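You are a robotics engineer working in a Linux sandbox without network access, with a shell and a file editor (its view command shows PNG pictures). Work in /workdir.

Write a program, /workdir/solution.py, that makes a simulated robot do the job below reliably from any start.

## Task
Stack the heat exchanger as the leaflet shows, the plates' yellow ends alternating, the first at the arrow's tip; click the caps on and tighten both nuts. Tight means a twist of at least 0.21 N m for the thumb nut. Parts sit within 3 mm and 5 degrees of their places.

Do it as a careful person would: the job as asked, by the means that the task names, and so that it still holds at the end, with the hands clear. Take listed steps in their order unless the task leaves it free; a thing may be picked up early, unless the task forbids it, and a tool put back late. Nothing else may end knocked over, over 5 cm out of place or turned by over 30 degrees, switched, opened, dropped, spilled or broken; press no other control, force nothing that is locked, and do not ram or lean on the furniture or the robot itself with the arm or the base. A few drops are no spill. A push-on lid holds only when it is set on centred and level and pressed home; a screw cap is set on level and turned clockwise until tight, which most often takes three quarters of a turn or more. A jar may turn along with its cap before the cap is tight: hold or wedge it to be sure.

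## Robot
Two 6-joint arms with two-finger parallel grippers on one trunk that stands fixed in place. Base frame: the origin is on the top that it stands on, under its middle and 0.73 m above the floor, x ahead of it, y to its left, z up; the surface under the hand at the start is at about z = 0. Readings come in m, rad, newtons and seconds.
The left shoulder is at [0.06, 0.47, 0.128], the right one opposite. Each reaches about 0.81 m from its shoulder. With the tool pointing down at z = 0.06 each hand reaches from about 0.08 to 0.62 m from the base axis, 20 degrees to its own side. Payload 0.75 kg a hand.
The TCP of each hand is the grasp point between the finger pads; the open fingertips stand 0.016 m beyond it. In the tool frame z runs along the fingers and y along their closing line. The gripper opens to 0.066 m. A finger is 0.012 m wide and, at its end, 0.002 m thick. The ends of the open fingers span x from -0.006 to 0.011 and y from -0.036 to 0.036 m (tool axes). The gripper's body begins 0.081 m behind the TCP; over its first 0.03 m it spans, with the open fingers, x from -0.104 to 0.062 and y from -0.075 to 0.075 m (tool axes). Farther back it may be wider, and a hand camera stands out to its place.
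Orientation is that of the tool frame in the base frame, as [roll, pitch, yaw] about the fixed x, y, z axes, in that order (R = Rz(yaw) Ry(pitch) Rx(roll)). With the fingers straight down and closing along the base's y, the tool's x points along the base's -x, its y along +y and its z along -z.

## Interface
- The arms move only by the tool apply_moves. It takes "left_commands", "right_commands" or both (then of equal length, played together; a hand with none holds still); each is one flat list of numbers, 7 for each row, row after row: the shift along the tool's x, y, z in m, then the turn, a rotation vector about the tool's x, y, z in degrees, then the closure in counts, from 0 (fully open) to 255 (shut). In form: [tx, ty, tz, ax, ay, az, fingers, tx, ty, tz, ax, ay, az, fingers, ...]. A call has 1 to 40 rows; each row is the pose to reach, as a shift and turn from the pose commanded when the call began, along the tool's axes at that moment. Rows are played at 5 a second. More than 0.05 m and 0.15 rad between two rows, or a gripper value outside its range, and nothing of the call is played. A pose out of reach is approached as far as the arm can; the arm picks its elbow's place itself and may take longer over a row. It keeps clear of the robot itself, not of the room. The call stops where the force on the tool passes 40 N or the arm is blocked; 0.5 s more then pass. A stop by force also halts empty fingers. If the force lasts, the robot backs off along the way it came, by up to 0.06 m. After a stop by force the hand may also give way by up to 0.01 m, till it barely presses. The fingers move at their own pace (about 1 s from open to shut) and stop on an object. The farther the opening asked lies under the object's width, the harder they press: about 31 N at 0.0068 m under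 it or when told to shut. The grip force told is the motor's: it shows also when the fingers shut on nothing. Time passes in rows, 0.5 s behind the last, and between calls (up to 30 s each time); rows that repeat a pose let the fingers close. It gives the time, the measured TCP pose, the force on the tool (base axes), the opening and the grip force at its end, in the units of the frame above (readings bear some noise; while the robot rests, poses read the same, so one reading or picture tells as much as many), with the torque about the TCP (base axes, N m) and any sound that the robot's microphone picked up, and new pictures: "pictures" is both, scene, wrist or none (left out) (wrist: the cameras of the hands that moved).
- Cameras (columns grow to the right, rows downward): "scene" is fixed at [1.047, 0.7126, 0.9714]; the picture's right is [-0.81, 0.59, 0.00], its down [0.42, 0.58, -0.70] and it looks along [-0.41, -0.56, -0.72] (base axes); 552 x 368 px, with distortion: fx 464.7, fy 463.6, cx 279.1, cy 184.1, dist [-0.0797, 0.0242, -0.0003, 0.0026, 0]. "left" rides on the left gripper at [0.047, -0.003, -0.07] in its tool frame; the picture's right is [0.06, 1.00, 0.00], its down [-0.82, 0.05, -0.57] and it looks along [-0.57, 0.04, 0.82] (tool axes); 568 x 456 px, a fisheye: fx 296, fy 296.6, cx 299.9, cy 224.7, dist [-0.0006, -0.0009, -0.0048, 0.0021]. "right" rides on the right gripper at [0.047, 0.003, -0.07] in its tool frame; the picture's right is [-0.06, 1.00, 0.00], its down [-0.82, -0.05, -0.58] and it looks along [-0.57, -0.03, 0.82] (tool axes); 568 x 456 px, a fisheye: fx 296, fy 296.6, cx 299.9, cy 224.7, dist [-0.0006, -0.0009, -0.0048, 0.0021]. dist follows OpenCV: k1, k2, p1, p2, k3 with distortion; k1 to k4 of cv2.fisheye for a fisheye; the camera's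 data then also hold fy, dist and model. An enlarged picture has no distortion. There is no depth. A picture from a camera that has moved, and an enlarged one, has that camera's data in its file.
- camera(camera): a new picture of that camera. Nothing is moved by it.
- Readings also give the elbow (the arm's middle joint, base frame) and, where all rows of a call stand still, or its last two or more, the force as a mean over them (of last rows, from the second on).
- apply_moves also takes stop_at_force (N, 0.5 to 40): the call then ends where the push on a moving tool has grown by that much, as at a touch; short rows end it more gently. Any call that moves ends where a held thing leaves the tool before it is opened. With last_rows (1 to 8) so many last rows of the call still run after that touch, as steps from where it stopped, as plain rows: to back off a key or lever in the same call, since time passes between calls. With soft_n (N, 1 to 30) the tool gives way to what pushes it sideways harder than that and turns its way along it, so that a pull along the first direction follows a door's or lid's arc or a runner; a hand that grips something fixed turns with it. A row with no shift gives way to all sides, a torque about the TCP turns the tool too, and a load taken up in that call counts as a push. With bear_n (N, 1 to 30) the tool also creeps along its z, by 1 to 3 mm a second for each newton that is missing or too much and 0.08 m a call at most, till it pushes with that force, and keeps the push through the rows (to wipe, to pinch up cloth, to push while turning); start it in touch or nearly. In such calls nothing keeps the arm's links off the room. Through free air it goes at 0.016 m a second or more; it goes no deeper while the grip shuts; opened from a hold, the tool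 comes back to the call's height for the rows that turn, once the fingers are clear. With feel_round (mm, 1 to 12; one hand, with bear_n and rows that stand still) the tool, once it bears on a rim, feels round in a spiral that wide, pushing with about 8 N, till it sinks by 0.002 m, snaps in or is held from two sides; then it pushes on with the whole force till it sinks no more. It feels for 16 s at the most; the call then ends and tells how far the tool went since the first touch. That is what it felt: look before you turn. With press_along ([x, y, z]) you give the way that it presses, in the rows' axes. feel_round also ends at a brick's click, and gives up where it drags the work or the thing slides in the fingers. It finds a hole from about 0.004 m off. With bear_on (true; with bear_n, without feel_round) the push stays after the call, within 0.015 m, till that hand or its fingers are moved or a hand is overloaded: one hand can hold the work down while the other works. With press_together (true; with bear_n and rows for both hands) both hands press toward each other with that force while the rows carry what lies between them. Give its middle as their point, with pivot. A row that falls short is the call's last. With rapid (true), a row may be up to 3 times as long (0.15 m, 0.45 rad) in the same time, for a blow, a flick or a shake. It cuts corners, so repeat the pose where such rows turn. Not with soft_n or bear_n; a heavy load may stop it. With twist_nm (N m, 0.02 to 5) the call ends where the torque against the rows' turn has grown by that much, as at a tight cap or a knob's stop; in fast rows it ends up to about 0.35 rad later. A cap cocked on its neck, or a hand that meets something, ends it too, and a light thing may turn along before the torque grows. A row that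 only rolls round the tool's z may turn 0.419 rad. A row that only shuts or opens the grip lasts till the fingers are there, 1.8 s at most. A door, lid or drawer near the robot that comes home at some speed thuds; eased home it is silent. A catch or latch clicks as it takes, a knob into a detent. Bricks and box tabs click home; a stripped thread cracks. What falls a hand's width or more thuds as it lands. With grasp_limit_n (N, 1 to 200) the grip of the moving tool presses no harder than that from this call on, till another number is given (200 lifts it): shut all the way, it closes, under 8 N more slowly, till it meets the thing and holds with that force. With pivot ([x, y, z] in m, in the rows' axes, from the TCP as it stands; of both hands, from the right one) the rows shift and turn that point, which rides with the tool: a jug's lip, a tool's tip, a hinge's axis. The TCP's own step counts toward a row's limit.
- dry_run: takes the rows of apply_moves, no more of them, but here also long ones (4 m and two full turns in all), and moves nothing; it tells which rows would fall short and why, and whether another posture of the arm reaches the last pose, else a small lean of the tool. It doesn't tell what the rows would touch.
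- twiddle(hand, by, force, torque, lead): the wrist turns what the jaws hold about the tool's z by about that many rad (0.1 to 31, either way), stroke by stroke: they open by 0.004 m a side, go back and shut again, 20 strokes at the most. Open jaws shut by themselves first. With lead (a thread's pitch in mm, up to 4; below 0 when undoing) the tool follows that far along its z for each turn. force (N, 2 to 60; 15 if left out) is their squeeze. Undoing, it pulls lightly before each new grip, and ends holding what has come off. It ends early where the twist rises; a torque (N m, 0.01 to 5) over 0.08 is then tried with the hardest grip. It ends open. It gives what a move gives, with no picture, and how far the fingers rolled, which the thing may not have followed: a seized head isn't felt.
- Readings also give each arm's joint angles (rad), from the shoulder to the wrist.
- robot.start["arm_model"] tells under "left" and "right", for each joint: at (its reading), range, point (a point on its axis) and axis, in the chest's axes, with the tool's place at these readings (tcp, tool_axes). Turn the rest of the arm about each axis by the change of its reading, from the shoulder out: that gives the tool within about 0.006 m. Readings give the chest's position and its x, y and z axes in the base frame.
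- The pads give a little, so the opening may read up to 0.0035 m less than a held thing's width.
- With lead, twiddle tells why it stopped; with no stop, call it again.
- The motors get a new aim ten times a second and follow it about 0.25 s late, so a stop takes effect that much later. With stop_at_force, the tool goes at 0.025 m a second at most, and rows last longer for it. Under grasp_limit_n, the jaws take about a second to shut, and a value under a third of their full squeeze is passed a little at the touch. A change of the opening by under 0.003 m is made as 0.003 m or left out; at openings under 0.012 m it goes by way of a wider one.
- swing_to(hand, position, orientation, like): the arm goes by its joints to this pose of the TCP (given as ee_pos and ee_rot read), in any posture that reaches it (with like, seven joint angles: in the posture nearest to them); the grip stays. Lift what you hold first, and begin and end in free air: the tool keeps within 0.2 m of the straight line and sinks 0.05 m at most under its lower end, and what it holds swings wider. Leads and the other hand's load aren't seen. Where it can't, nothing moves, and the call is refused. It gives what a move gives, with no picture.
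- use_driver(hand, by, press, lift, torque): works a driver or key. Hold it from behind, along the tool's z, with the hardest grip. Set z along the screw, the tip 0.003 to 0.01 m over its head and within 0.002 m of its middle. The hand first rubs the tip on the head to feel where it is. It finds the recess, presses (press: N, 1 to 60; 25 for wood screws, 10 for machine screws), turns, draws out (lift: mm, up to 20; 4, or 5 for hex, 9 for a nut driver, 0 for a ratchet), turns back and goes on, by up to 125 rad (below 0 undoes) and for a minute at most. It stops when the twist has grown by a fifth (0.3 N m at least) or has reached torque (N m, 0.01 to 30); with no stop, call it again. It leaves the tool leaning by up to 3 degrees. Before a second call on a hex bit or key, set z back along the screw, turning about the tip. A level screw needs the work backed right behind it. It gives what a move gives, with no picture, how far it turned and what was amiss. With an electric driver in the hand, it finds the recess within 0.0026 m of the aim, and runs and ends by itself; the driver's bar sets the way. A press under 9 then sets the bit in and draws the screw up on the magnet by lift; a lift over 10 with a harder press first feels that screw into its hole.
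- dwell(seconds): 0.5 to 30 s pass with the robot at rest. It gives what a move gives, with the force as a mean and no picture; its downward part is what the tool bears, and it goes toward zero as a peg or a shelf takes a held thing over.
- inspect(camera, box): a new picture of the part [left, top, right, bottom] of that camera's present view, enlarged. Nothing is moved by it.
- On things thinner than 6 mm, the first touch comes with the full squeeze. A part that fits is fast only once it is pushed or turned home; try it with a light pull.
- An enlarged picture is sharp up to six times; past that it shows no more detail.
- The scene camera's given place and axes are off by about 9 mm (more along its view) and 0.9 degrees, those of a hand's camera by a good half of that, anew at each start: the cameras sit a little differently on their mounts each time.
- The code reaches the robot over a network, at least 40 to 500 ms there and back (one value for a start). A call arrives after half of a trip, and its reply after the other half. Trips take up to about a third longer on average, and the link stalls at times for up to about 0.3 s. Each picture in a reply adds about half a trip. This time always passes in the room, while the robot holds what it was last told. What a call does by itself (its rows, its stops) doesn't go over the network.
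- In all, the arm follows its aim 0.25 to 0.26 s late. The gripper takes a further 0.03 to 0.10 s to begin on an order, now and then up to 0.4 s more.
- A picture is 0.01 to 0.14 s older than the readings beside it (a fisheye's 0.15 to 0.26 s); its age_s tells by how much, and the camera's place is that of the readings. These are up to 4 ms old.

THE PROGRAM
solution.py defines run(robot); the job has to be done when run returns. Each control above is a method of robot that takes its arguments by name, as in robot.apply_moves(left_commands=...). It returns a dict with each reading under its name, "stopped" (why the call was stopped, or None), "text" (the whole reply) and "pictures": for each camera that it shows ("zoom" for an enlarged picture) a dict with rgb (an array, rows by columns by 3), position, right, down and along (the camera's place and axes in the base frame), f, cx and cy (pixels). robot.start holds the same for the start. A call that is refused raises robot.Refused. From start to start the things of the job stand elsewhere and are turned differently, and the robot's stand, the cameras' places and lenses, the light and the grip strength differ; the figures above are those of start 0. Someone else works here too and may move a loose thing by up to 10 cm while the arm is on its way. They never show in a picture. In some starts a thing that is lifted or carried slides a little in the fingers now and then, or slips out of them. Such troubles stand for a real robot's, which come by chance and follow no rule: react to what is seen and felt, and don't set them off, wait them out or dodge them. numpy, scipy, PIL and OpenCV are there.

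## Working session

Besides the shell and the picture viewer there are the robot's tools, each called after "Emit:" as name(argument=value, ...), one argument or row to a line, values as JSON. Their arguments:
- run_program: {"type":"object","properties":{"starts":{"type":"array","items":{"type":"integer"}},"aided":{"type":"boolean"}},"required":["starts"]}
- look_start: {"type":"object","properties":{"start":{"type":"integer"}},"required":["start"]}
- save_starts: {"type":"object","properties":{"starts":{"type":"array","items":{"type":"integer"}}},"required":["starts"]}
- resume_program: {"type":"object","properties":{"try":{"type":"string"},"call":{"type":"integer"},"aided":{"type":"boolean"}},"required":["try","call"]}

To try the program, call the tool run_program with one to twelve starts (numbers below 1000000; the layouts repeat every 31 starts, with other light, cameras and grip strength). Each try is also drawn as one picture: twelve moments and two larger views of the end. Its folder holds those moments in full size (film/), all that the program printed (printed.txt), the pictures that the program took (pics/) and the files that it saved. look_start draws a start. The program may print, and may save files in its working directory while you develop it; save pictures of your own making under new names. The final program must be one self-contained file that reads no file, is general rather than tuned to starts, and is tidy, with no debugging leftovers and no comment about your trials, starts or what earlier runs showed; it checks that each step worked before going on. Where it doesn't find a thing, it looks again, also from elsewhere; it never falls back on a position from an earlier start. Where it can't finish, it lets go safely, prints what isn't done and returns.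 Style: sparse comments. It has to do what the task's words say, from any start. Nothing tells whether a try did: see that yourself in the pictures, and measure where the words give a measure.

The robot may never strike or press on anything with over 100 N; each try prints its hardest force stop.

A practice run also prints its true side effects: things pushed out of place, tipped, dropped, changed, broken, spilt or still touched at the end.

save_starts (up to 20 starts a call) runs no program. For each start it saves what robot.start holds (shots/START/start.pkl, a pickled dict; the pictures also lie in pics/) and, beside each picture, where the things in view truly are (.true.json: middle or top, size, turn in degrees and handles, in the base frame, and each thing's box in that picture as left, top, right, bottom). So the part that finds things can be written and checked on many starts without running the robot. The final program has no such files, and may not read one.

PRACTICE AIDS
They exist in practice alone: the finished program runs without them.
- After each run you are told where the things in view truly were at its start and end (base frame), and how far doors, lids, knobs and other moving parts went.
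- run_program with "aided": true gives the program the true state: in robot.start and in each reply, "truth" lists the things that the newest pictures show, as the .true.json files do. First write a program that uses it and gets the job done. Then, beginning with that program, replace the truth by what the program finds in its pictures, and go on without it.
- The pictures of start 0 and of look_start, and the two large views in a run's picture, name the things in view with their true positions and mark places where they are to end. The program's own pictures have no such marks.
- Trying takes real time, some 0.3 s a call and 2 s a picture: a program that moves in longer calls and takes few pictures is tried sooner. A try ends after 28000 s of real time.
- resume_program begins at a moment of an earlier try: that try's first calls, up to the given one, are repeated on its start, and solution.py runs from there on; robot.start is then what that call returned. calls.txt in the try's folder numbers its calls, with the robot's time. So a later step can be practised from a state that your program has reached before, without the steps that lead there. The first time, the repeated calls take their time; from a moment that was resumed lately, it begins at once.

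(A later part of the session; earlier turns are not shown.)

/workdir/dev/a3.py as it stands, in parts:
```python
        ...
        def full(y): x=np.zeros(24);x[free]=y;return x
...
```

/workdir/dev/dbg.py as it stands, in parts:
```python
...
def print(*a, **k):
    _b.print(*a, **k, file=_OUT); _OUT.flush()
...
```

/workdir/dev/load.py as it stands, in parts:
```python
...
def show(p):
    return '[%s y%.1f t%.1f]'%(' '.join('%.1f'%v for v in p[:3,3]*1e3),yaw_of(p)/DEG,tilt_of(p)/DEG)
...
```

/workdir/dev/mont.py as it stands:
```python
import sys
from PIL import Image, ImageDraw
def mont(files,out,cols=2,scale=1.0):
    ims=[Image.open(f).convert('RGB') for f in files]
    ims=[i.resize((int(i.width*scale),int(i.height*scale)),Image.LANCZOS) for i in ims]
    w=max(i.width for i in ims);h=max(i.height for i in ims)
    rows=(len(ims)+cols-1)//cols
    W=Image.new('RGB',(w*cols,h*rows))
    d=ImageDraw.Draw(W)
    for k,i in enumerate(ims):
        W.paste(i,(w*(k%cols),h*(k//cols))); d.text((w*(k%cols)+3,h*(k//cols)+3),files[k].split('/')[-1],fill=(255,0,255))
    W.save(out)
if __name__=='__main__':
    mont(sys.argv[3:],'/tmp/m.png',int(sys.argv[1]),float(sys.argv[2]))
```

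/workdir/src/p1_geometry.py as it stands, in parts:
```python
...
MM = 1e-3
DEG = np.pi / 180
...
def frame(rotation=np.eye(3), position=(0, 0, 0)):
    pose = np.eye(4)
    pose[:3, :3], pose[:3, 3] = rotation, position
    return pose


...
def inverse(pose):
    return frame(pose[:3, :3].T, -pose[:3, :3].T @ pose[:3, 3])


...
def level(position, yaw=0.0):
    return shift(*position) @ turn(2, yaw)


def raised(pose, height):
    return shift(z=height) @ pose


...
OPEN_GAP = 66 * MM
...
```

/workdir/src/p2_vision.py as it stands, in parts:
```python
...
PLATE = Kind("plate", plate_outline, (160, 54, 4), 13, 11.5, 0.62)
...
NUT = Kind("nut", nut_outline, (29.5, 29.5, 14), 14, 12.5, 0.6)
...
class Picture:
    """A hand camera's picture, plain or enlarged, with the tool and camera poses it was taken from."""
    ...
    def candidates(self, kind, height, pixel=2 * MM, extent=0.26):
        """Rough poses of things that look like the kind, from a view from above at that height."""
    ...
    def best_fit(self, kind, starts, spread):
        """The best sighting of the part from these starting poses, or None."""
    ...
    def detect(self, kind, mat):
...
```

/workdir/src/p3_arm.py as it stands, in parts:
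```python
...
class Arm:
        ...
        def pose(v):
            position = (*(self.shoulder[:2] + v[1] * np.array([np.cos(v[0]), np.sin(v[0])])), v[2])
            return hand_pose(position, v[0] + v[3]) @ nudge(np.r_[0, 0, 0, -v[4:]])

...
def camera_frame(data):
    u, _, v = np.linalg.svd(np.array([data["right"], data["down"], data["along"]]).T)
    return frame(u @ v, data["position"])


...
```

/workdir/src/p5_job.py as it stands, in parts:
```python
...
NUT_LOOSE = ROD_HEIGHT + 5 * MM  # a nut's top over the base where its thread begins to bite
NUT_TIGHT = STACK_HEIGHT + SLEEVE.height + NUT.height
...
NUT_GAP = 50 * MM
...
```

```bash
cd /workdir; cat runs/044_start146/out.txt
```

```text
time_s: 1112.7
left_ee_pos: [0.3701, 0.4241, 0.2082]
left_ee_rot: [3.117, 0.04, -3.091]
left_contact_force: [0.1, -0.4, 0.1]
left_torque: [0.0, 0.03, 0.01]
left_finger_gap: 0.0
left_grasp_force: 19.5
left_joint angles: [0.168, -0.169, 0.0, 1.829, -0.033, 1.45, 0.22]
left_elbow: [0.0681, 0.4691, 0.434]
right_ee_pos: [0.4143, -0.0371, 0.1142]
right_ee_rot: [-3.133, -0.014, 0.15]
right_contact_force: [-1.0, -2.0, -0.2]
right_torque: [0.0, -0.1, 0.02]
right_finger_gap: 0.0279
right_grasp_force: 25.5
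right_joint angles: [0.887, 0.801, 0.0, 0.705, -0.003, 1.62, -2.407]
right_elbow: [0.2221, -0.2711, 0.2941]
right joints allow a turn about the tool's z of: [5.411, -0.524]
chest position: [-0.0, 0.0001, 0.128]
chest axes: [[1.0, 0.0, 0.0], [0.0, 1.0, 0.0], [0.0, 0.0, 1.0]]
true [0.415, -0.04, 0.104] yaw [-1.0]
  turn 0.14 twist 0.160 walk 0.1 gap 28.1 grip 25.7 force [5.3 6.5 5.7] q5 -2.284
  turn 0.14 twist 0.049 walk 0.4 gap 27.6 grip 25.9 force [4.8 4.3 1. ] q5 -2.139
  turn 0.14 twist 0.240 walk 0.0 gap 27.4 grip 26.0 force [2.7 5.8 0.8] q5 -2.008
  turn 0.14 twist 0.270 walk 1.0 gap 27.8 grip 25.7 force [4.5 3.1 0.9] q5 -1.875
  turn 0.14 twist 0.078 walk 2.1 gap 27.2 grip 25.9 force [ 2.  -1.8 -0.2] q5 -1.714
  turn 0.14 twist 0.220 walk 1.8 gap 26.9 grip 25.9 force [ 1.9 -2.  -1. ] q5 -1.589
  turn 0.14 twist 0.149 walk 2.3 gap 25.7 grip 25.8 force [-1.8 -5.8  0.1] q5 -1.449
true [0.415, -0.04, 0.104] yaw [-1.0]
regrip 0 0.0279 -0.038894820380786704
  turn 0.14 twist 0.150 walk 0.0 gap 28.1 grip 26.3 force [-0.5 -1.7 -0.2] q5 -2.284
  turn 0.14 twist 0.039 walk 0.2 gap 27.6 grip 26.0 force [ 0.2 -1.  -0.8] q5 -2.138
  turn 0.14 twist 0.240 walk 0.0 gap 27.4 grip 26.1 force [-0.1 -0.1  0.8] q5 -2.012
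  turn 0.14 twist 0.300 walk 1.0 gap 27.8 grip 26.0 force [ 1.4 -1.3 -0.4] q5 -1.880
  turn 0.14 twist 0.068 walk 2.9 gap 27.0 grip 25.5 force [-0.2 -4.6 -2.3] q5 -1.717
  turn 0.14 twist 0.200 walk 1.8 gap 26.9 grip 25.3 force [ 1.4 -2.5  4.1] q5 -1.594
true [0.415, -0.04, 0.104] yaw [-1.0]
regrip 1 0.0278 0.01302224269320033
  turn 0.14 twist 0.170 walk 0.1 gap 27.4 grip 25.7 force [-0.6 -1.9  0.6] q5 -2.586
  turn 0.14 twist 0.349 walk 0.2 gap 27.6 grip 25.7 force [ 2.   1.4 -0.7] q5 -2.461
  turn 0.14 twist 0.227 walk 1.8 gap 27.8 grip 26.2 force [-0.7 -3.4 -3.3] q5 -2.309
  turn 0.14 twist 0.238 walk 1.7 gap 27.0 grip 26.0 force [ 4.3  0.4 -0.2] q5 -2.169
  turn 0.14 twist -0.011 walk 2.6 gap 26.7 grip 25.4 force [9.2 6.1 2.6] q5 -2.018
  turn 0.14 twist -0.021 walk 2.2 gap 25.0 grip 26.4 force [5.7 1.1 5.8] q5 -1.876
true [0.415, -0.04, 0.104] yaw [-1.0]
regrip 2 0.0277 0.07677410570044921
  turn 0.07 twist 0.289 walk 0.2 gap 27.8 grip 25.8 force [-0.6 -3.2  0.3] q5 -2.367
  turn 0.07 twist 0.077 walk 1.0 gap 27.6 grip 25.3 force [ 0.6 -2.  -3. ] q5 -2.283
  turn 0.07 twist 0.130 walk 1.1 gap 27.2 grip 26.0 force [ 5.2  4.1 -0.3] q5 -2.211
  turn 0.07 twist 0.190 walk 0.9 gap 27.0 grip 25.5 force [ 4.3  2.8 -0.2] q5 -2.148
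  turn 0.07 twist 0.271 walk 1.1 gap 27.0 grip 25.7 force [ 5.2  2.7 -0.1] q5 -2.082
  turn 0.07 twist 0.125 walk 1.1 gap 26.5 grip 26.1 force [ 4.7 -0.3  1.2] q5 -2.002
  turn 0.07 twist -0.080 walk 2.0 gap 24.7 grip 26.0 force [ 3.  -1.7  0.8] q5 -1.921
  turn 0.07 twist 0.043 walk 1.5 gap 24.1 grip 25.6 force [7.7 3.1 6.6] q5 -1.852
  turn 0.07 twist 0.101 walk 1.0 gap 23.3 grip 26.0 force [6.2 0.9 6.3] q5 -1.788
  turn 0.07 twist 0.449 walk 0.2 gap 23.5 grip 26.3 force [6.8 0.9 4.7] q5 -1.746
true [0.415, -0.04, 0.104] yaw [-1.0]
regrip 3 0.0276 -0.06619582430685594
  turn 0.05 twist 0.059 walk 0.1 gap 27.6 grip 26.1 force [-0.1 -1.9 -1. ] q5 -2.672
  turn 0.05 twist 0.111 walk 0.2 gap 27.4 grip 26.2 force [-1.2 -2.2  0. ] q5 -2.622
  turn 0.05 twist 0.161 walk 0.6 gap 27.3 grip 26.0 force [-2.2 -2.   0.4] q5 -2.579
  turn 0.05 twist 0.229 walk 0.3 gap 27.3 grip 26.0 force [-1.  -2.6  0. ] q5 -2.535
  turn 0.05 twist 0.311 walk 0.2 gap 27.4 grip 26.1 force [-1.6 -3.   0.2] q5 -2.487
  turn 0.05 twist 0.329 walk 0.1 gap 27.6 grip 26.1 force [-4.3 -6.8 -2. ] q5 -2.440
  turn 0.05 twist 0.309 walk 0.8 gap 27.8 grip 26.0 force [-3.2 -6.5 -2. ] q5 -2.390
  turn 0.05 twist 0.289 walk 0.9 gap 27.9 grip 25.9 force [ 0.8 -0.9  0.1] q5 -2.337
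  turn 0.05 twist 0.090 walk 0.7 gap 27.6 grip 26.1 force [ 2.9  0.8 -0.4] q5 -2.266
  turn 0.05 twist 0.152 walk 0.8 gap 27.3 grip 25.9 force [7.2 5.7 4.2] q5 -2.218
  turn 0.05 twist 0.131 walk 0.7 gap 27.0 grip 26.0 force [6.8 5.6 5.3] q5 -2.177
  turn 0.05 twist 0.222 walk 0.6 gap 27.0 grip 26.0 force [6.8 4.6 4.3] q5 -2.131
  turn 0.05 twist 0.242 walk 0.6 gap 27.0 grip 25.6 force [9.7 8.3 6.1] q5 -2.081
  turn 0.05 twist 0.067 walk 0.9 gap 26.5 grip 25.9 force [ 2.1 -1.9 -0.4] q5 -2.017
true [0.414, -0.04, 0.104] yaw [-1.0]
regrip 4 0.0278 0.0402528587951632
  turn 0.14 twist 0.248 walk 1.7 gap 27.8 grip 25.7 force [2.8 0.5 0.7] q5 -2.297
  turn 0.14 twist 0.170 walk 2.0 gap 27.0 grip 25.7 force [6.7 4.5 3.8] q5 -2.151
  turn 0.14 twist 0.122 walk 2.6 gap 26.5 grip 25.9 force [ 3.6  1.1 -0.4] q5 -2.002
  turn 0.14 twist -0.022 walk 2.1 gap 24.6 grip 26.0 force [ 2.  -3.5 -0.5] q5 -1.857
  turn 0.14 twist 0.350 walk 1.7 gap 23.8 grip 26.0 force [ 3.2 -2.   2.7] q5 -1.736
  turn 0.14 twist 0.157 walk 2.5 gap 21.1 grip 25.6 force [ 0.8 -8.1 -0.9] q5 -1.591
true [0.415, -0.04, 0.104] yaw [0.0]
regrip 5 0.0278 -0.007077265920370832
  turn 0.07 twist 0.010 walk 0.1 gap 27.6 grip 25.6 force [3.2 2.1 0.7] q5 -2.646
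  turn 0.07 twist 0.141 walk 0.1 gap 27.3 grip 26.3 force [1.3 1.6 0.1] q5 -2.587
  turn 0.07 twist 0.290 walk 0.1 gap 27.3 grip 25.6 force [3.2 2.2 1.3] q5 -2.526
  turn 0.07 twist 0.341 walk 0.9 gap 27.6 grip 26.2 force [4.1 3.5 0.6] q5 -2.462
  turn 0.07 twist 0.349 walk 0.3 gap 27.8 grip 25.5 force [ 0.1 -0.3 -1. ] q5 -2.390
  turn 0.07 twist 0.309 walk 0.9 gap 27.9 grip 26.2 force [3.4 1.1 0.4] q5 -2.319
  turn 0.07 twist 0.120 walk 1.5 gap 27.6 grip 25.6 force [7.4 5.6 0.2] q5 -2.236
  turn 0.07 twist 0.179 walk 0.9 gap 27.0 grip 25.2 force [ 5.3  4.1 -0.8] q5 -2.168
  turn 0.07 twist 0.249 walk 0.9 gap 27.0 grip 26.5 force [5.1 2.  0.3] q5 -2.107
  turn 0.07 twist 0.250 walk 1.0 gap 26.9 grip 25.3 force [6.2 4.  5.7] q5 -2.032
true [0.414, -0.04, 0.104] yaw [0.0]
```

```bash
cd /workdir && sed -n 155,300p runs/042_start152/calls.txt | awk '{printf "%s:%s%s ", $1,$2,($4=="apply_moves"?"":" "$4)}'; echo; ls runs/042_start152/pics | grep png | tr '\n' ' '; ls runs/042_start152/film
```

```text
155:351.8 156:351.9 camera 157:362.0 158:363.2 159:367.3 160:367.4 camera 161:370.4 162:370.5 camera 163:372.6 164:374.0 165:375.4 166:376.8 167:377.6 swing_to 168:379.2 169:381.4 170:384.2 171:385.8 172:387.9 173:389.1 174:389.2 camera 175:393.8 176:396.9 177:397.0 camera 178:399.9 179:399.9 camera 180:401.4 181:402.6 182:403.9 183:405.1 184:406.3 185:407.5 186:408.7 187:410.0 188:411.2 189:413.2 190:414.4 191:414.5 camera 192:419.8 193:427.5 194:429.9 195:429.9 camera 196:432.6 197:432.7 camera 198:434.2 199:435.6 200:437.0 201:444.9 202:450.5 203:450.6 camera 204:451.9 205:453.1 206:455.3 207:455.4 camera 208:456.7 209:458.9 210:459.0 camera 211:461.5 212:461.6 camera 213:463.1 214:464.5 215:464.6 camera 216:473.0 217:474.2 218:478.3 219:478.4 camera 220:481.2 221:481.3 camera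 222:482.8 223:484.2 224:485.6 225:491.1 226:491.2 camera 227:492.5 228:493.7 229:495.0 230:496.2 231:497.4 232:498.6 233:499.8 234:502.0 235:502.1 camera 236:503.4 237:505.6 238:505.7 camera 239:508.0 240:508.1 camera 241:509.6 242:511.2 243:511.3 camera 244:519.4 245:520.6 246:524.7 247:524.8 camera 248:527.3 249:527.4 camera 250:528.9 251:530.1 252:531.3 253:532.5 254:533.7 255:534.9 256:536.1 257:537.2 258:539.2 259:540.0 swing_to 260:541.2 261:541.4 camera 262:544.6 263:546.5 264:546.5 camera 265:549.0 266:549.1 camera 267:550.5 268:552.5 269:553.3 swing_to 270:554.5 271:554.6 camera 272:558.0 273:559.8 274:559.9 camera 275:562.3 276:562.4 camera 277:564.0 278:565.2 279:566.4 280:567.5 281:569.5 282:570.3 swing_to 283:571.5 284:571.6 camera 285:577.5 286:578.7 287:582.8 288:582.9 camera 289:585.4 290:585.4 camera 291:586.9 292:588.1 293:589.9 294:591.3 295:597.0 296:597.1 camera 297:598.4 298:599.6 299:600.8 300:602.2 
000_left.png 000_right.png 000_scene.png 008_left.png 011_left.png 013_left.png 016_left.png 018_left.png 021_left.png 023_left.png 026_left.png 028_left.png 031_left.png 033_left.png 038_right.png 041_right.png 043_right.png 046_right.png 048_right.png 051_right.png 053_right.png 056_right.png 058_right.png 061_right.png 063_right.png 066_right.png 070_left.png 074_left.png 076_left.png 082_left.png 085_left.png 089_left.png 092_left.png 094_left.png 097_left.png 103_right.png 106_right.png 113_right.png 1160_zoom.png 117_right.png 124_right.png 126_right.png 128_right.png 131_right.png 135_right.png 137_right.png 143_right.png 147_right.png 151_right.png 153_right.png 157_right.png 162_right.png 164_right.png 171_right.png 174_right.png 178_right.png 180_right.png 183_right.png 188_left.png 190_left.png 203_left.png 206_left.png 208_left.png 221_left.png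 226_left.png 228_left.png 235_left.png 239_left.png 242_left.png 244_left.png 247_left.png 252_right.png 254_right.png 259_right.png 268_right.png 272_right.png 274_right.png 277_right.png 281_left.png 283_left.png 296_left.png 299_left.png 301_left.png 306_left.png 309_left.png 312_left.png 320_left.png 324_right.png 326_right.png 333_right.png 340_right.png 345_right.png 347_right.png 350_right.png 356_left.png 358_left.png 367_left.png 377_left.png 382_left.png 384_left.png 387_left.png 390_left.png 392_left.png 398_left.png 401_left.png 406_left.png 408_left.png 411_left.png 414_left.png 416_left.png 423_left.png 429_left.png 433_left.png 435_left.png 438_left.png 441_left.png 443_zoom.png 448_zoom.png 449_left.png 455_zoom.png 458_zoom.png 460_zoom.png 472_left.png 474_zoom.png 481_zoom.png 482_left.png 486_zoom.png 489_zoom.png 491_zoom.png 504_left.png 506_zoom.png 512_zoom.png 513_left.png 516_zoom.png 519_zoom.png 521_zoom.png 532_left.png 534_zoom.png 539_zoom.png 540_left.png 545_zoom.png 548_zoom.png 550_zoom.png 560_right.png 562_zoom.png 569_zoom.png 577_zoom.png 579_zoom.png 582_zoom.png 586_right.png 588_zoom.png 593_zoom.png 596_zoom.png 598_zoom.png 601_zoom.png 606_right.png 608_zoom.png 616_zoom.png 620_zoom.png 623_zoom.png 628_right.png 630_zoom.png 638_zoom.png 644_zoom.png 647_zoom.png 650_zoom.png 945_zoom.png 950_zoom.png 00_0s.png
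01_42s.png
02_94s.png
03_194s.png
04_283s.png
05_403s.png
06_562s.png
07_782s.png
08_1069s.png
09_1247s.png
10_1458s.png
11_1682s.png
```

```bash
cd /workdir && python3 - <<'E'
import glob,sys
sys.path.insert(0,'dev')
from mont import mont
calls=[l.split() for l in open('runs/042_start152/calls.txt') if 'camera' in l or 'inspect' in l]
pics=sorted([f for f in glob.glob('runs/042_start152/pics/*.png') if '/000_' not in f],key=lambda f:int(f.split('/')[-1].split('_')[0]))
print(len(calls),len(pics))
m={int(c[0]):p for c,p in zip(calls,pics)}
sel=[m[c] for c in (247,249,261,266,276,284)];print(sel)
mont(sel,'/tmp/m.png',3,0.8)
E
```

```text
165 165
['runs/042_start152/pics/281_left.png', 'runs/042_start152/pics/283_left.png', 'runs/042_start152/pics/296_left.png', 'runs/042_start152/pics/301_left.png', 'runs/042_start152/pics/312_left.png', 'runs/042_start152/pics/320_left.png']
```

View /tmp/m.png

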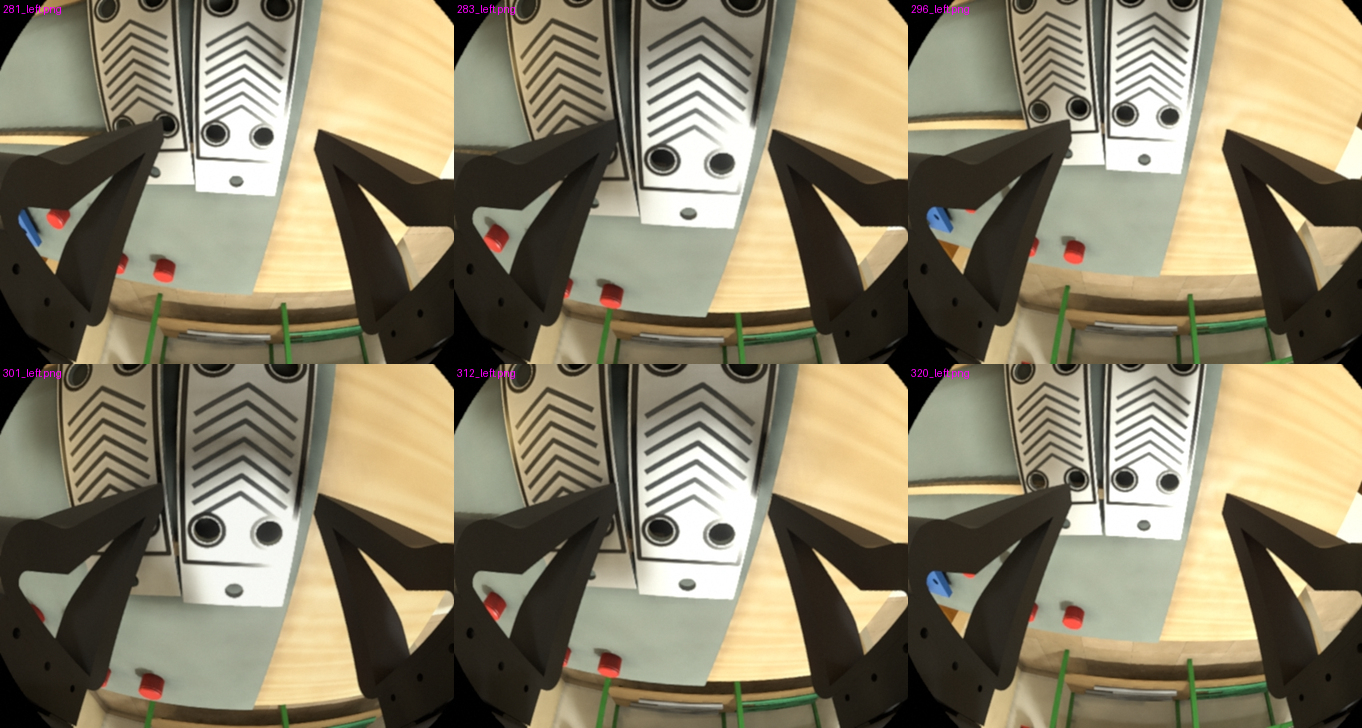

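```bash
cd /workdir && cat runs/042_start152/pics/296_left.json; echo; cat > /tmp/b.py <<'E'
import sys,json
sys.path.insert(0,'dev')
from load import *
def pic(path,gap=OPEN_GAP):
    d=json.load(open(path+'.json')); d['rgb']=cv2.imread(path+'.png')[...,::-1].copy()
    s=pickle.load(open(glob.glob('shots/*/start.pkl')[0],'rb')); side=path.split('_')[-1]
    tool0=frame(Rotation.from_euler('xyz',s[side+'_ee_rot']).as_matrix(),s[side+'_ee_pos'])
    mount=inverse(tool0)@camera_frame(s['pictures'][side])
    return Picture(d,camera_frame(d)@inverse(mount),mount,gap)
if __name__=='__main__':
  for n in sys.argv[1:]:
    p=pic('runs/042_start152/pics/'+n); print(n,show(p.tool))
    for s in p.detect(PLATE,0.01): print('   ',show(s.pose),round(s.score,2),round(s.share,2))
    print('    cand',[show(c) for c in p.candidates(PLATE,0.023)])
E
python3 /tmp/b.py 188_left 190_left 203_left 206_left 208_left 221_left 226_left 228_left 281_left 283_left 296_left 299_left 309_left 320_left 356_left 358_left 367_left 377_left
```

```text
{"position": [0.3889, 0.4367, 0.1571], "right": [-0.0914, 0.9958, -0.0009], "down": [0.7758, 0.0718, 0.6269], "along": [0.6243, 0.0567, -0.7791], "f": 296.0, "cx": 299.9, "cy": 224.7, "fy": 296.6, "dist": [-0.0006, -0.0009, -0.0048, 0.0021], "model": "fisheye", "age_s": 0.175}
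188_left [418.1 354.0 73.0 y179.5 t173.6]
    [409.9 354.3 19.0 y179.2 t1.9] 0.97 1.0
    [410.9 437.5 18.7 y179.3 t1.8] 0.99 0.59
    cand ['[409.4 354.2 23.0 y0.0 t0.0]', '[405.4 308.2 23.0 y164.0 t0.0]', '[563.4 302.2 23.0 y4.0 t0.0]', '[565.4 344.2 23.0 y8.0 t0.0]', '[411.4 434.2 23.0 y0.0 t0.0]', '[361.4 270.2 23.0 y124.0 t0.0]', '[391.4 396.2 23.0 y32.0 t0.0]']
190_left [418.9 355.2 43.5 y179.5 t173.7]
    [408.8 354.7 19.1 y179.2 t1.9] 0.93 0.97
    cand ['[408.3 353.4 23.0 y0.0 t0.0]', '[562.3 341.4 23.0 y0.0 t0.0]', '[408.3 303.4 23.0 y0.0 t0.0]', '[564.3 299.4 23.0 y0.0 t0.0]', '[406.3 397.4 23.0 y12.0 t0.0]', '[466.3 363.4 23.0 y68.0 t0.0]', '[482.3 323.4 23.0 y24.0 t0.0]']
203_left [417.3 354.4 126.1 y180.0 t174.4]
    [410.7 378.6 19.2 y-174.4 t2.1] 0.84 1.0
    [410.9 270.7 19.5 y-0.7 t2.0] 0.93 0.75
    [412.7 438.9 19.1 y-178.4 t1.9] 0.87 0.77
    cand ['[410.8 378.7 23.0 y8.0 t0.0]', '[410.8 272.7 23.0 y0.0 t0.0]', '[412.8 434.7 23.0 y0.0 t0.0]', '[566.8 298.7 23.0 y8.0 t0.0]', '[564.8 340.7 23.0 y8.0 t0.0]', '[394.8 322.7 23.0 y4.0 t0.0]', '[358.8 272.7 23.0 y132.0 t0.0]']
206_left [442.1 384.1 74.4 y-174.5 t145.6]
    [406.0 378.8 19.3 y-174.1 t1.9] 0.99 1.0
    [407.8 439.1 19.1 y-178.1 t2.0] 0.97 0.74
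    cand ['[408.3 378.6 23.0 y4.0 t0.0]', '[410.3 436.6 23.0 y0.0 t0.0]', '[410.3 332.6 23.0 y176.0 t0.0]', '[382.3 290.6 23.0 y0.0 t0.0]', '[454.3 388.6 23.0 y88.0 t0.0]', '[358.3 414.6 23.0 y48.0 t0.0]']
208_left [442.0 383.9 46.7 y-173.9 t145.7]
    [405.2 379.1 19.4 y-174.1 t2.0] 1.0 1.0
    [407.0 439.3 19.3 y-178.2 t2.0] 0.98 0.7
    [405.9 271.2 19.8 y-0.5 t1.9] 0.91 0.76
    cand ['[406.3 380.4 23.0 y4.0 t0.0]', '[410.3 434.4 23.0 y0.0 t0.0]', '[466.3 388.4 23.0 y84.0 t0.0]', '[410.3 274.4 23.0 y0.0 t0.0]', '[410.3 330.4 23.0 y176.0 t0.0]']
221_left [441.8 383.7 83.3 y-173.4 t146.0]
    [406.2 378.8 19.7 y-174.1 t1.9] 1.0 1.0
    [407.8 439.1 19.6 y-178.1 t1.9] 0.97 0.74
    cand ['[408.2 378.3 23.0 y4.0 t0.0]', '[410.2 436.3 23.0 y0.0 t0.0]', '[410.2 330.3 23.0 y176.0 t0.0]', '[462.2 376.3 23.0 y84.0 t0.0]', '[380.2 290.3 23.0 y0.0 t0.0]', '[358.2 414.3 23.0 y48.0 t0.0]', '[568.2 338.3 23.0 y36.0 t0.0]']
226_left [412.0 271.3 73.7 y-0.6 t170.5]
    [422.5 270.1 20.7 y-0.9 t1.1] 0.99 1.0
    [422.6 377.9 20.3 y-174.6 t1.2] 0.98 0.59
    cand ['[423.3 271.0 23.0 y0.0 t0.0]', '[421.3 377.0 23.0 y4.0 t0.0]', '[465.3 371.0 23.0 y64.0 t0.0]', '[425.3 319.0 23.0 y0.0 t0.0]', '[375.3 261.0 23.0 y132.0 t0.0]', '[425.3 219.0 23.0 y4.0 t0.0]']
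228_left [412.1 270.8 43.8 y-0.5 t170.6]
    [421.9 270.1 20.3 y-0.9 t1.1] 0.99 1.0
    [422.1 377.8 19.7 y-174.5 t1.1] 0.99 0.46
    [179.5 392.5 7.1 y127.5 t22.8] 0.96 0.65
    cand ['[423.4 270.4 23.0 y0.0 t0.0]', '[425.4 318.4 23.0 y0.0 t0.0]', '[425.4 222.4 23.0 y0.0 t0.0]', '[421.4 376.4 23.0 y4.0 t0.0]', '[375.4 264.4 23.0 y128.0 t0.0]', '[179.4 392.4 23.0 y128.0 t0.0]']
281_left [435.5 441.4 74.4 y-178.2 t178.0]
    [410.5 440.5 18.2 y-178.6 t2.1] 0.89 0.83
    [408.6 380.1 18.1 y-174.6 t1.8] 0.98 0.7
    cand ['[410.6 440.0 23.0 y0.0 t0.0]', '[406.6 382.0 23.0 y8.0 t0.0]', '[410.6 330.0 23.0 y4.0 t0.0]']
283_left [435.8 441.9 43.3 y-178.2 t177.9]
    [409.4 440.7 18.4 y-178.6 t2.0] 0.87 0.78
    cand ['[408.9 440.5 23.0 y0.0 t0.0]', '[424.9 392.5 23.0 y0.0 t0.0]']
296_left [439.9 441.6 90.0 y-178.1 t176.3]
    [410.2 380.2 17.9 y-174.6 t2.2] 0.99 0.73
    [411.0 440.8 17.8 y-178.7 t2.2] 0.9 0.78
    cand ['[409.3 380.4 23.0 y8.0 t0.0]', '[409.3 440.4 23.0 y0.0 t0.0]', '[413.3 334.4 23.0 y168.0 t0.0]', '[453.3 378.4 23.0 y60.0 t0.0]']
299_left [437.7 441.9 63.8 y-177.8 t173.3]
    [409.1 440.8 18.3 y-178.6 t1.9] 0.9 0.87
    [408.3 380.3 18.5 y-174.8 t1.7] 0.98 0.68
    cand ['[409.0 440.7 23.0 y0.0 t0.0]', '[409.0 384.7 23.0 y8.0 t0.0]']
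309_left [436.2 441.8 67.5 y-177.3 t178.3]
    [410.1 440.4 18.2 y-178.7 t2.0] 0.88 0.81
    [409.5 379.8 18.1 y-174.8 t1.8] 0.97 0.67
    cand ['[409.2 440.8 23.0 y0.0 t0.0]', '[407.2 382.8 23.0 y4.0 t0.0]', '[411.2 330.8 23.0 y0.0 t0.0]']
320_left [440.0 442.0 88.3 y-178.0 t176.4]
    [414.5 379.6 18.2 y-175.2 t2.0] 0.96 0.77
    [411.2 440.8 18.0 y-178.7 t2.1] 0.89 0.78
    cand ['[415.4 380.8 23.0 y4.0 t0.0]', '[409.4 440.8 23.0 y0.0 t0.0]', '[413.4 338.8 23.0 y168.0 t0.0]']
356_left [400.2 377.8 76.0 y6.3 t170.5]
    [426.8 379.3 21.4 y-175.3 t1.1] 0.99 0.94
    [423.6 440.4 21.4 y-178.8 t1.6] 0.96 0.73
    cand ['[427.6 380.4 23.0 y4.0 t0.0]', '[423.6 432.4 23.0 y8.0 t0.0]', '[385.6 370.4 23.0 y104.0 t0.0]', '[425.6 338.4 23.0 y172.0 t0.0]']
358_left [405.8 377.7 46.9 y4.7 t170.8]
    [426.2 379.2 21.3 y-175.3 t1.1] 1.0 0.93
    [423.1 440.3 21.2 y-178.8 t1.3] 0.95 0.6
    cand ['[427.1 378.6 23.0 y4.0 t0.0]', '[375.1 370.6 23.0 y128.0 t0.0]', '[423.1 432.6 23.0 y8.0 t0.0]', '[425.1 328.6 23.0 y8.0 t0.0]', '[461.1 412.6 23.0 y116.0 t0.0]']
367_left [415.4 38.8 136.2 y-89.7 t171.8]
    cand ['[413.1 -16.3 23.0 y0.0 t0.0]', '[563.1 -2.3 23.0 y84.0 t0.0]', '[271.1 -48.3 23.0 y60.0 t0.0]', '[339.1 103.7 23.0 y88.0 t0.0]', '[417.1 135.7 23.0 y0.0 t0.0]', '[469.1 101.7 23.0 y116.0 t0.0]', '[371.1 13.7 23.0 y132.0 t0.0]']
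377_left [413.9 38.4 119.5 y-90.4 t171.3]
    cand ['[405.8 -16.7 23.0 y4.0 t0.0]', '[561.8 -2.7 23.0 y84.0 t0.0]', '[405.8 27.3 23.0 y172.0 t0.0]', '[283.8 -36.7 23.0 y72.0 t0.0]', '[447.8 11.3 23.0 y92.0 t0.0]', '[387.8 95.3 23.0 y36.0 t0.0]', '[501.8 267.3 23.0 y0.0 t0.0]']
```

```bash
cd /workdir && cat > /tmp/c.py <<'E'
import sys,json
sys.path.insert(0,'dev')
from load import *
def zoom(path):
    d=json.load(open(path+'.json')); d['rgb']=cv2.imread(path+'.png')[...,::-1].copy()
    s=pickle.load(open(glob.glob('shots/*/start.pkl')[0],'rb')); side='right'
    tool0=frame(Rotation.from_euler('xyz',s[side+'_ee_rot']).as_matrix(),s[side+'_ee_pos'])
    mount=inverse(tool0)@camera_frame(s['pictures'][side])
    return Picture(d,camera_frame(d)@inverse(mount),mount,NUT_GAP)
loose=None;travel=NUT_LOOSE-NUT_TIGHT;print(travel)
for n in (593,740,744,755,760,771,775,787,791,804,808,828,832,845,849,861):
    p=zoom('runs/042_start146/pics/%d_zoom'%n)
    if loose is None:
        ray=p.pose[:3,:3]@np.r_[(np.array([290,305])-p.centre)/p.focal,1]
        g=p.pose[:3,3]+ray*(0.118-p.pose[2,3])/ray[2]
        for _ in range(3):
            s=p.best_fit(NUT,[level(g),level(g-4*MM*Z),level(g+4*MM*Z)],np.r_[4*MM,4*MM,6*MM,np.full(3,DEG)]); g=s.pose[:3,3]
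        loose=level(g)
    starts=[raised(loose,-sh*travel) for sh in (0,1,0.5)]
    s=p.best_fit(NUT,starts,np.r_[4*MM,4*MM,6*MM,np.full(3,DEG)])
    print(n,s and show(s.pose),s and round(s.score,2),s and round((s.pose[2,3]-loose[2,3]+travel)*1e3,1),[(round(t.score,2),round((t.pose[2,3]-loose[2,3]+travel)*1e3,1)) for t in [p.best_fit(NUT,[st],np.r_[4*MM,4*MM,6*MM,np.full(3,DEG)]) for st in starts] if t])
E
python3 /tmp/c.py; grep -h -E "^   nut" runs/03[12]*/out.txt runs/043*/out.txt | awk '{print $9}' | sort -n | tr '\n' ' '
```

```text
0.007999999999999993
593 [411.4 -40.1 116.7 y-0.0 t0.5] 0.85 8.0 [(np.float64(0.85), np.float64(8.0)), (np.float64(0.85), np.float64(8.0)), (np.float64(0.85), np.float64(8.0))]
740 [411.0 -40.1 109.7 y-0.0 t0.6] 0.74 1.0 [(np.float64(0.74), np.float64(1.0)), (np.float64(0.74), np.float64(1.0)), (np.float64(0.74), np.float64(1.0))]
744 [411.2 -40.2 109.2 y-0.0 t0.6] 0.75 0.5 [(np.float64(0.75), np.float64(0.5)), (np.float64(0.75), np.float64(0.4)), (np.float64(0.75), np.float64(0.5))]
755 [411.2 -40.2 109.8 y-0.0 t0.6] 0.76 1.1 [(np.float64(0.76), np.float64(1.1)), (np.float64(0.76), np.float64(1.1)), (np.float64(0.76), np.float64(1.1))]
760 [411.0 -40.3 108.6 y-0.0 t0.6] 0.74 -0.1 [(np.float64(0.74), np.float64(-0.1)), (np.float64(0.74), np.float64(-0.2)), (np.float64(0.74), np.float64(-0.1))]
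771 [411.2 -40.2 109.6 y-0.0 t0.6] 0.74 0.9 [(np.float64(0.74), np.float64(0.9)), (np.float64(0.74), np.float64(0.9)), (np.float64(0.74), np.float64(0.9))]
775 [411.2 -40.3 109.3 y-0.0 t0.5] 0.72 0.6 [(np.float64(0.72), np.float64(0.6)), (np.float64(0.72), np.float64(0.6)), (np.float64(0.72), np.float64(0.6))]
787 [411.1 -40.2 109.5 y-0.0 t0.6] 0.72 0.8 [(np.float64(0.72), np.float64(0.8)), (np.float64(0.72), np.float64(0.8)), (np.float64(0.72), np.float64(0.8))]
791 [411.2 -40.2 109.0 y-0.0 t0.6] 0.78 0.3 [(np.float64(0.78), np.float64(0.3)), (np.float64(0.78), np.float64(0.3)), (np.float64(0.78), np.float64(0.3))]
804 [411.1 -40.5 109.8 y-0.0 t0.6] 0.75 1.0 [(np.float64(0.75), np.float64(1.0)), (np.float64(0.75), np.float64(1.0)), (np.float64(0.75), np.float64(1.0))]
808 [411.1 -40.1 109.3 y-0.0 t0.5] 0.74 0.6 [(np.float64(0.74), np.float64(0.6)), (np.float64(0.74), np.float64(0.6)), (np.float64(0.74), np.float64(0.6))]
828 [411.0 -40.1 109.6 y-0.0 t0.6] 0.75 0.9 [(np.float64(0.75), np.float64(0.9)), (np.float64(0.74), np.float64(0.9)), (np.float64(0.75), np.float64(0.9))]
832 [411.4 -40.5 109.5 y-0.0 t0.6] 0.75 0.8 [(np.float64(0.75), np.float64(0.8)), (np.float64(0.75), np.float64(0.8)), (np.float64(0.75), np.float64(0.9))]
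845 [411.1 -40.1 109.5 y-0.0 t0.6] 0.74 0.7 [(np.float64(0.74), np.float64(0.7)), (np.float64(0.74), np.float64(0.7)), (np.float64(0.74), np.float64(0.7))]
849 [411.1 -40.3 108.9 y-0.0 t0.5] 0.74 0.2 [(np.float64(0.74), np.float64(0.2)), (np.float64(0.74), np.float64(0.2)), (np.float64(0.74), np.float64(0.2))]
861 [411.0 -40.1 109.3 y-0.0 t0.6] 0.74 0.6 [(np.float64(0.74), np.float64(0.6)), (np.float64(0.74), np.float64(0.6)), (np.float64(0.74), np.float64(0.6))]
-1.1 -0.7 -0.6 -0.4 -0.3 -0.3 -0.2 -0.1 -0.1 -0.1 -0.0 0.1 0.1 0.1 0.1 0.3 0.3 0.3 0.3 0.4 0.5 0.6 0.6 0.7 0.7 0.8 0.8 1.0 6.5 6.6 6.6 6.7 6.7 6.8 6.8 6.8 6.9 6.9 7.0 7.0 7.0 7.0 7.1 7.1 7.1 7.2 7.3 7.3 7.3 7.3 7.4 7.4 7.6 7.6 7.7 7.7 
```

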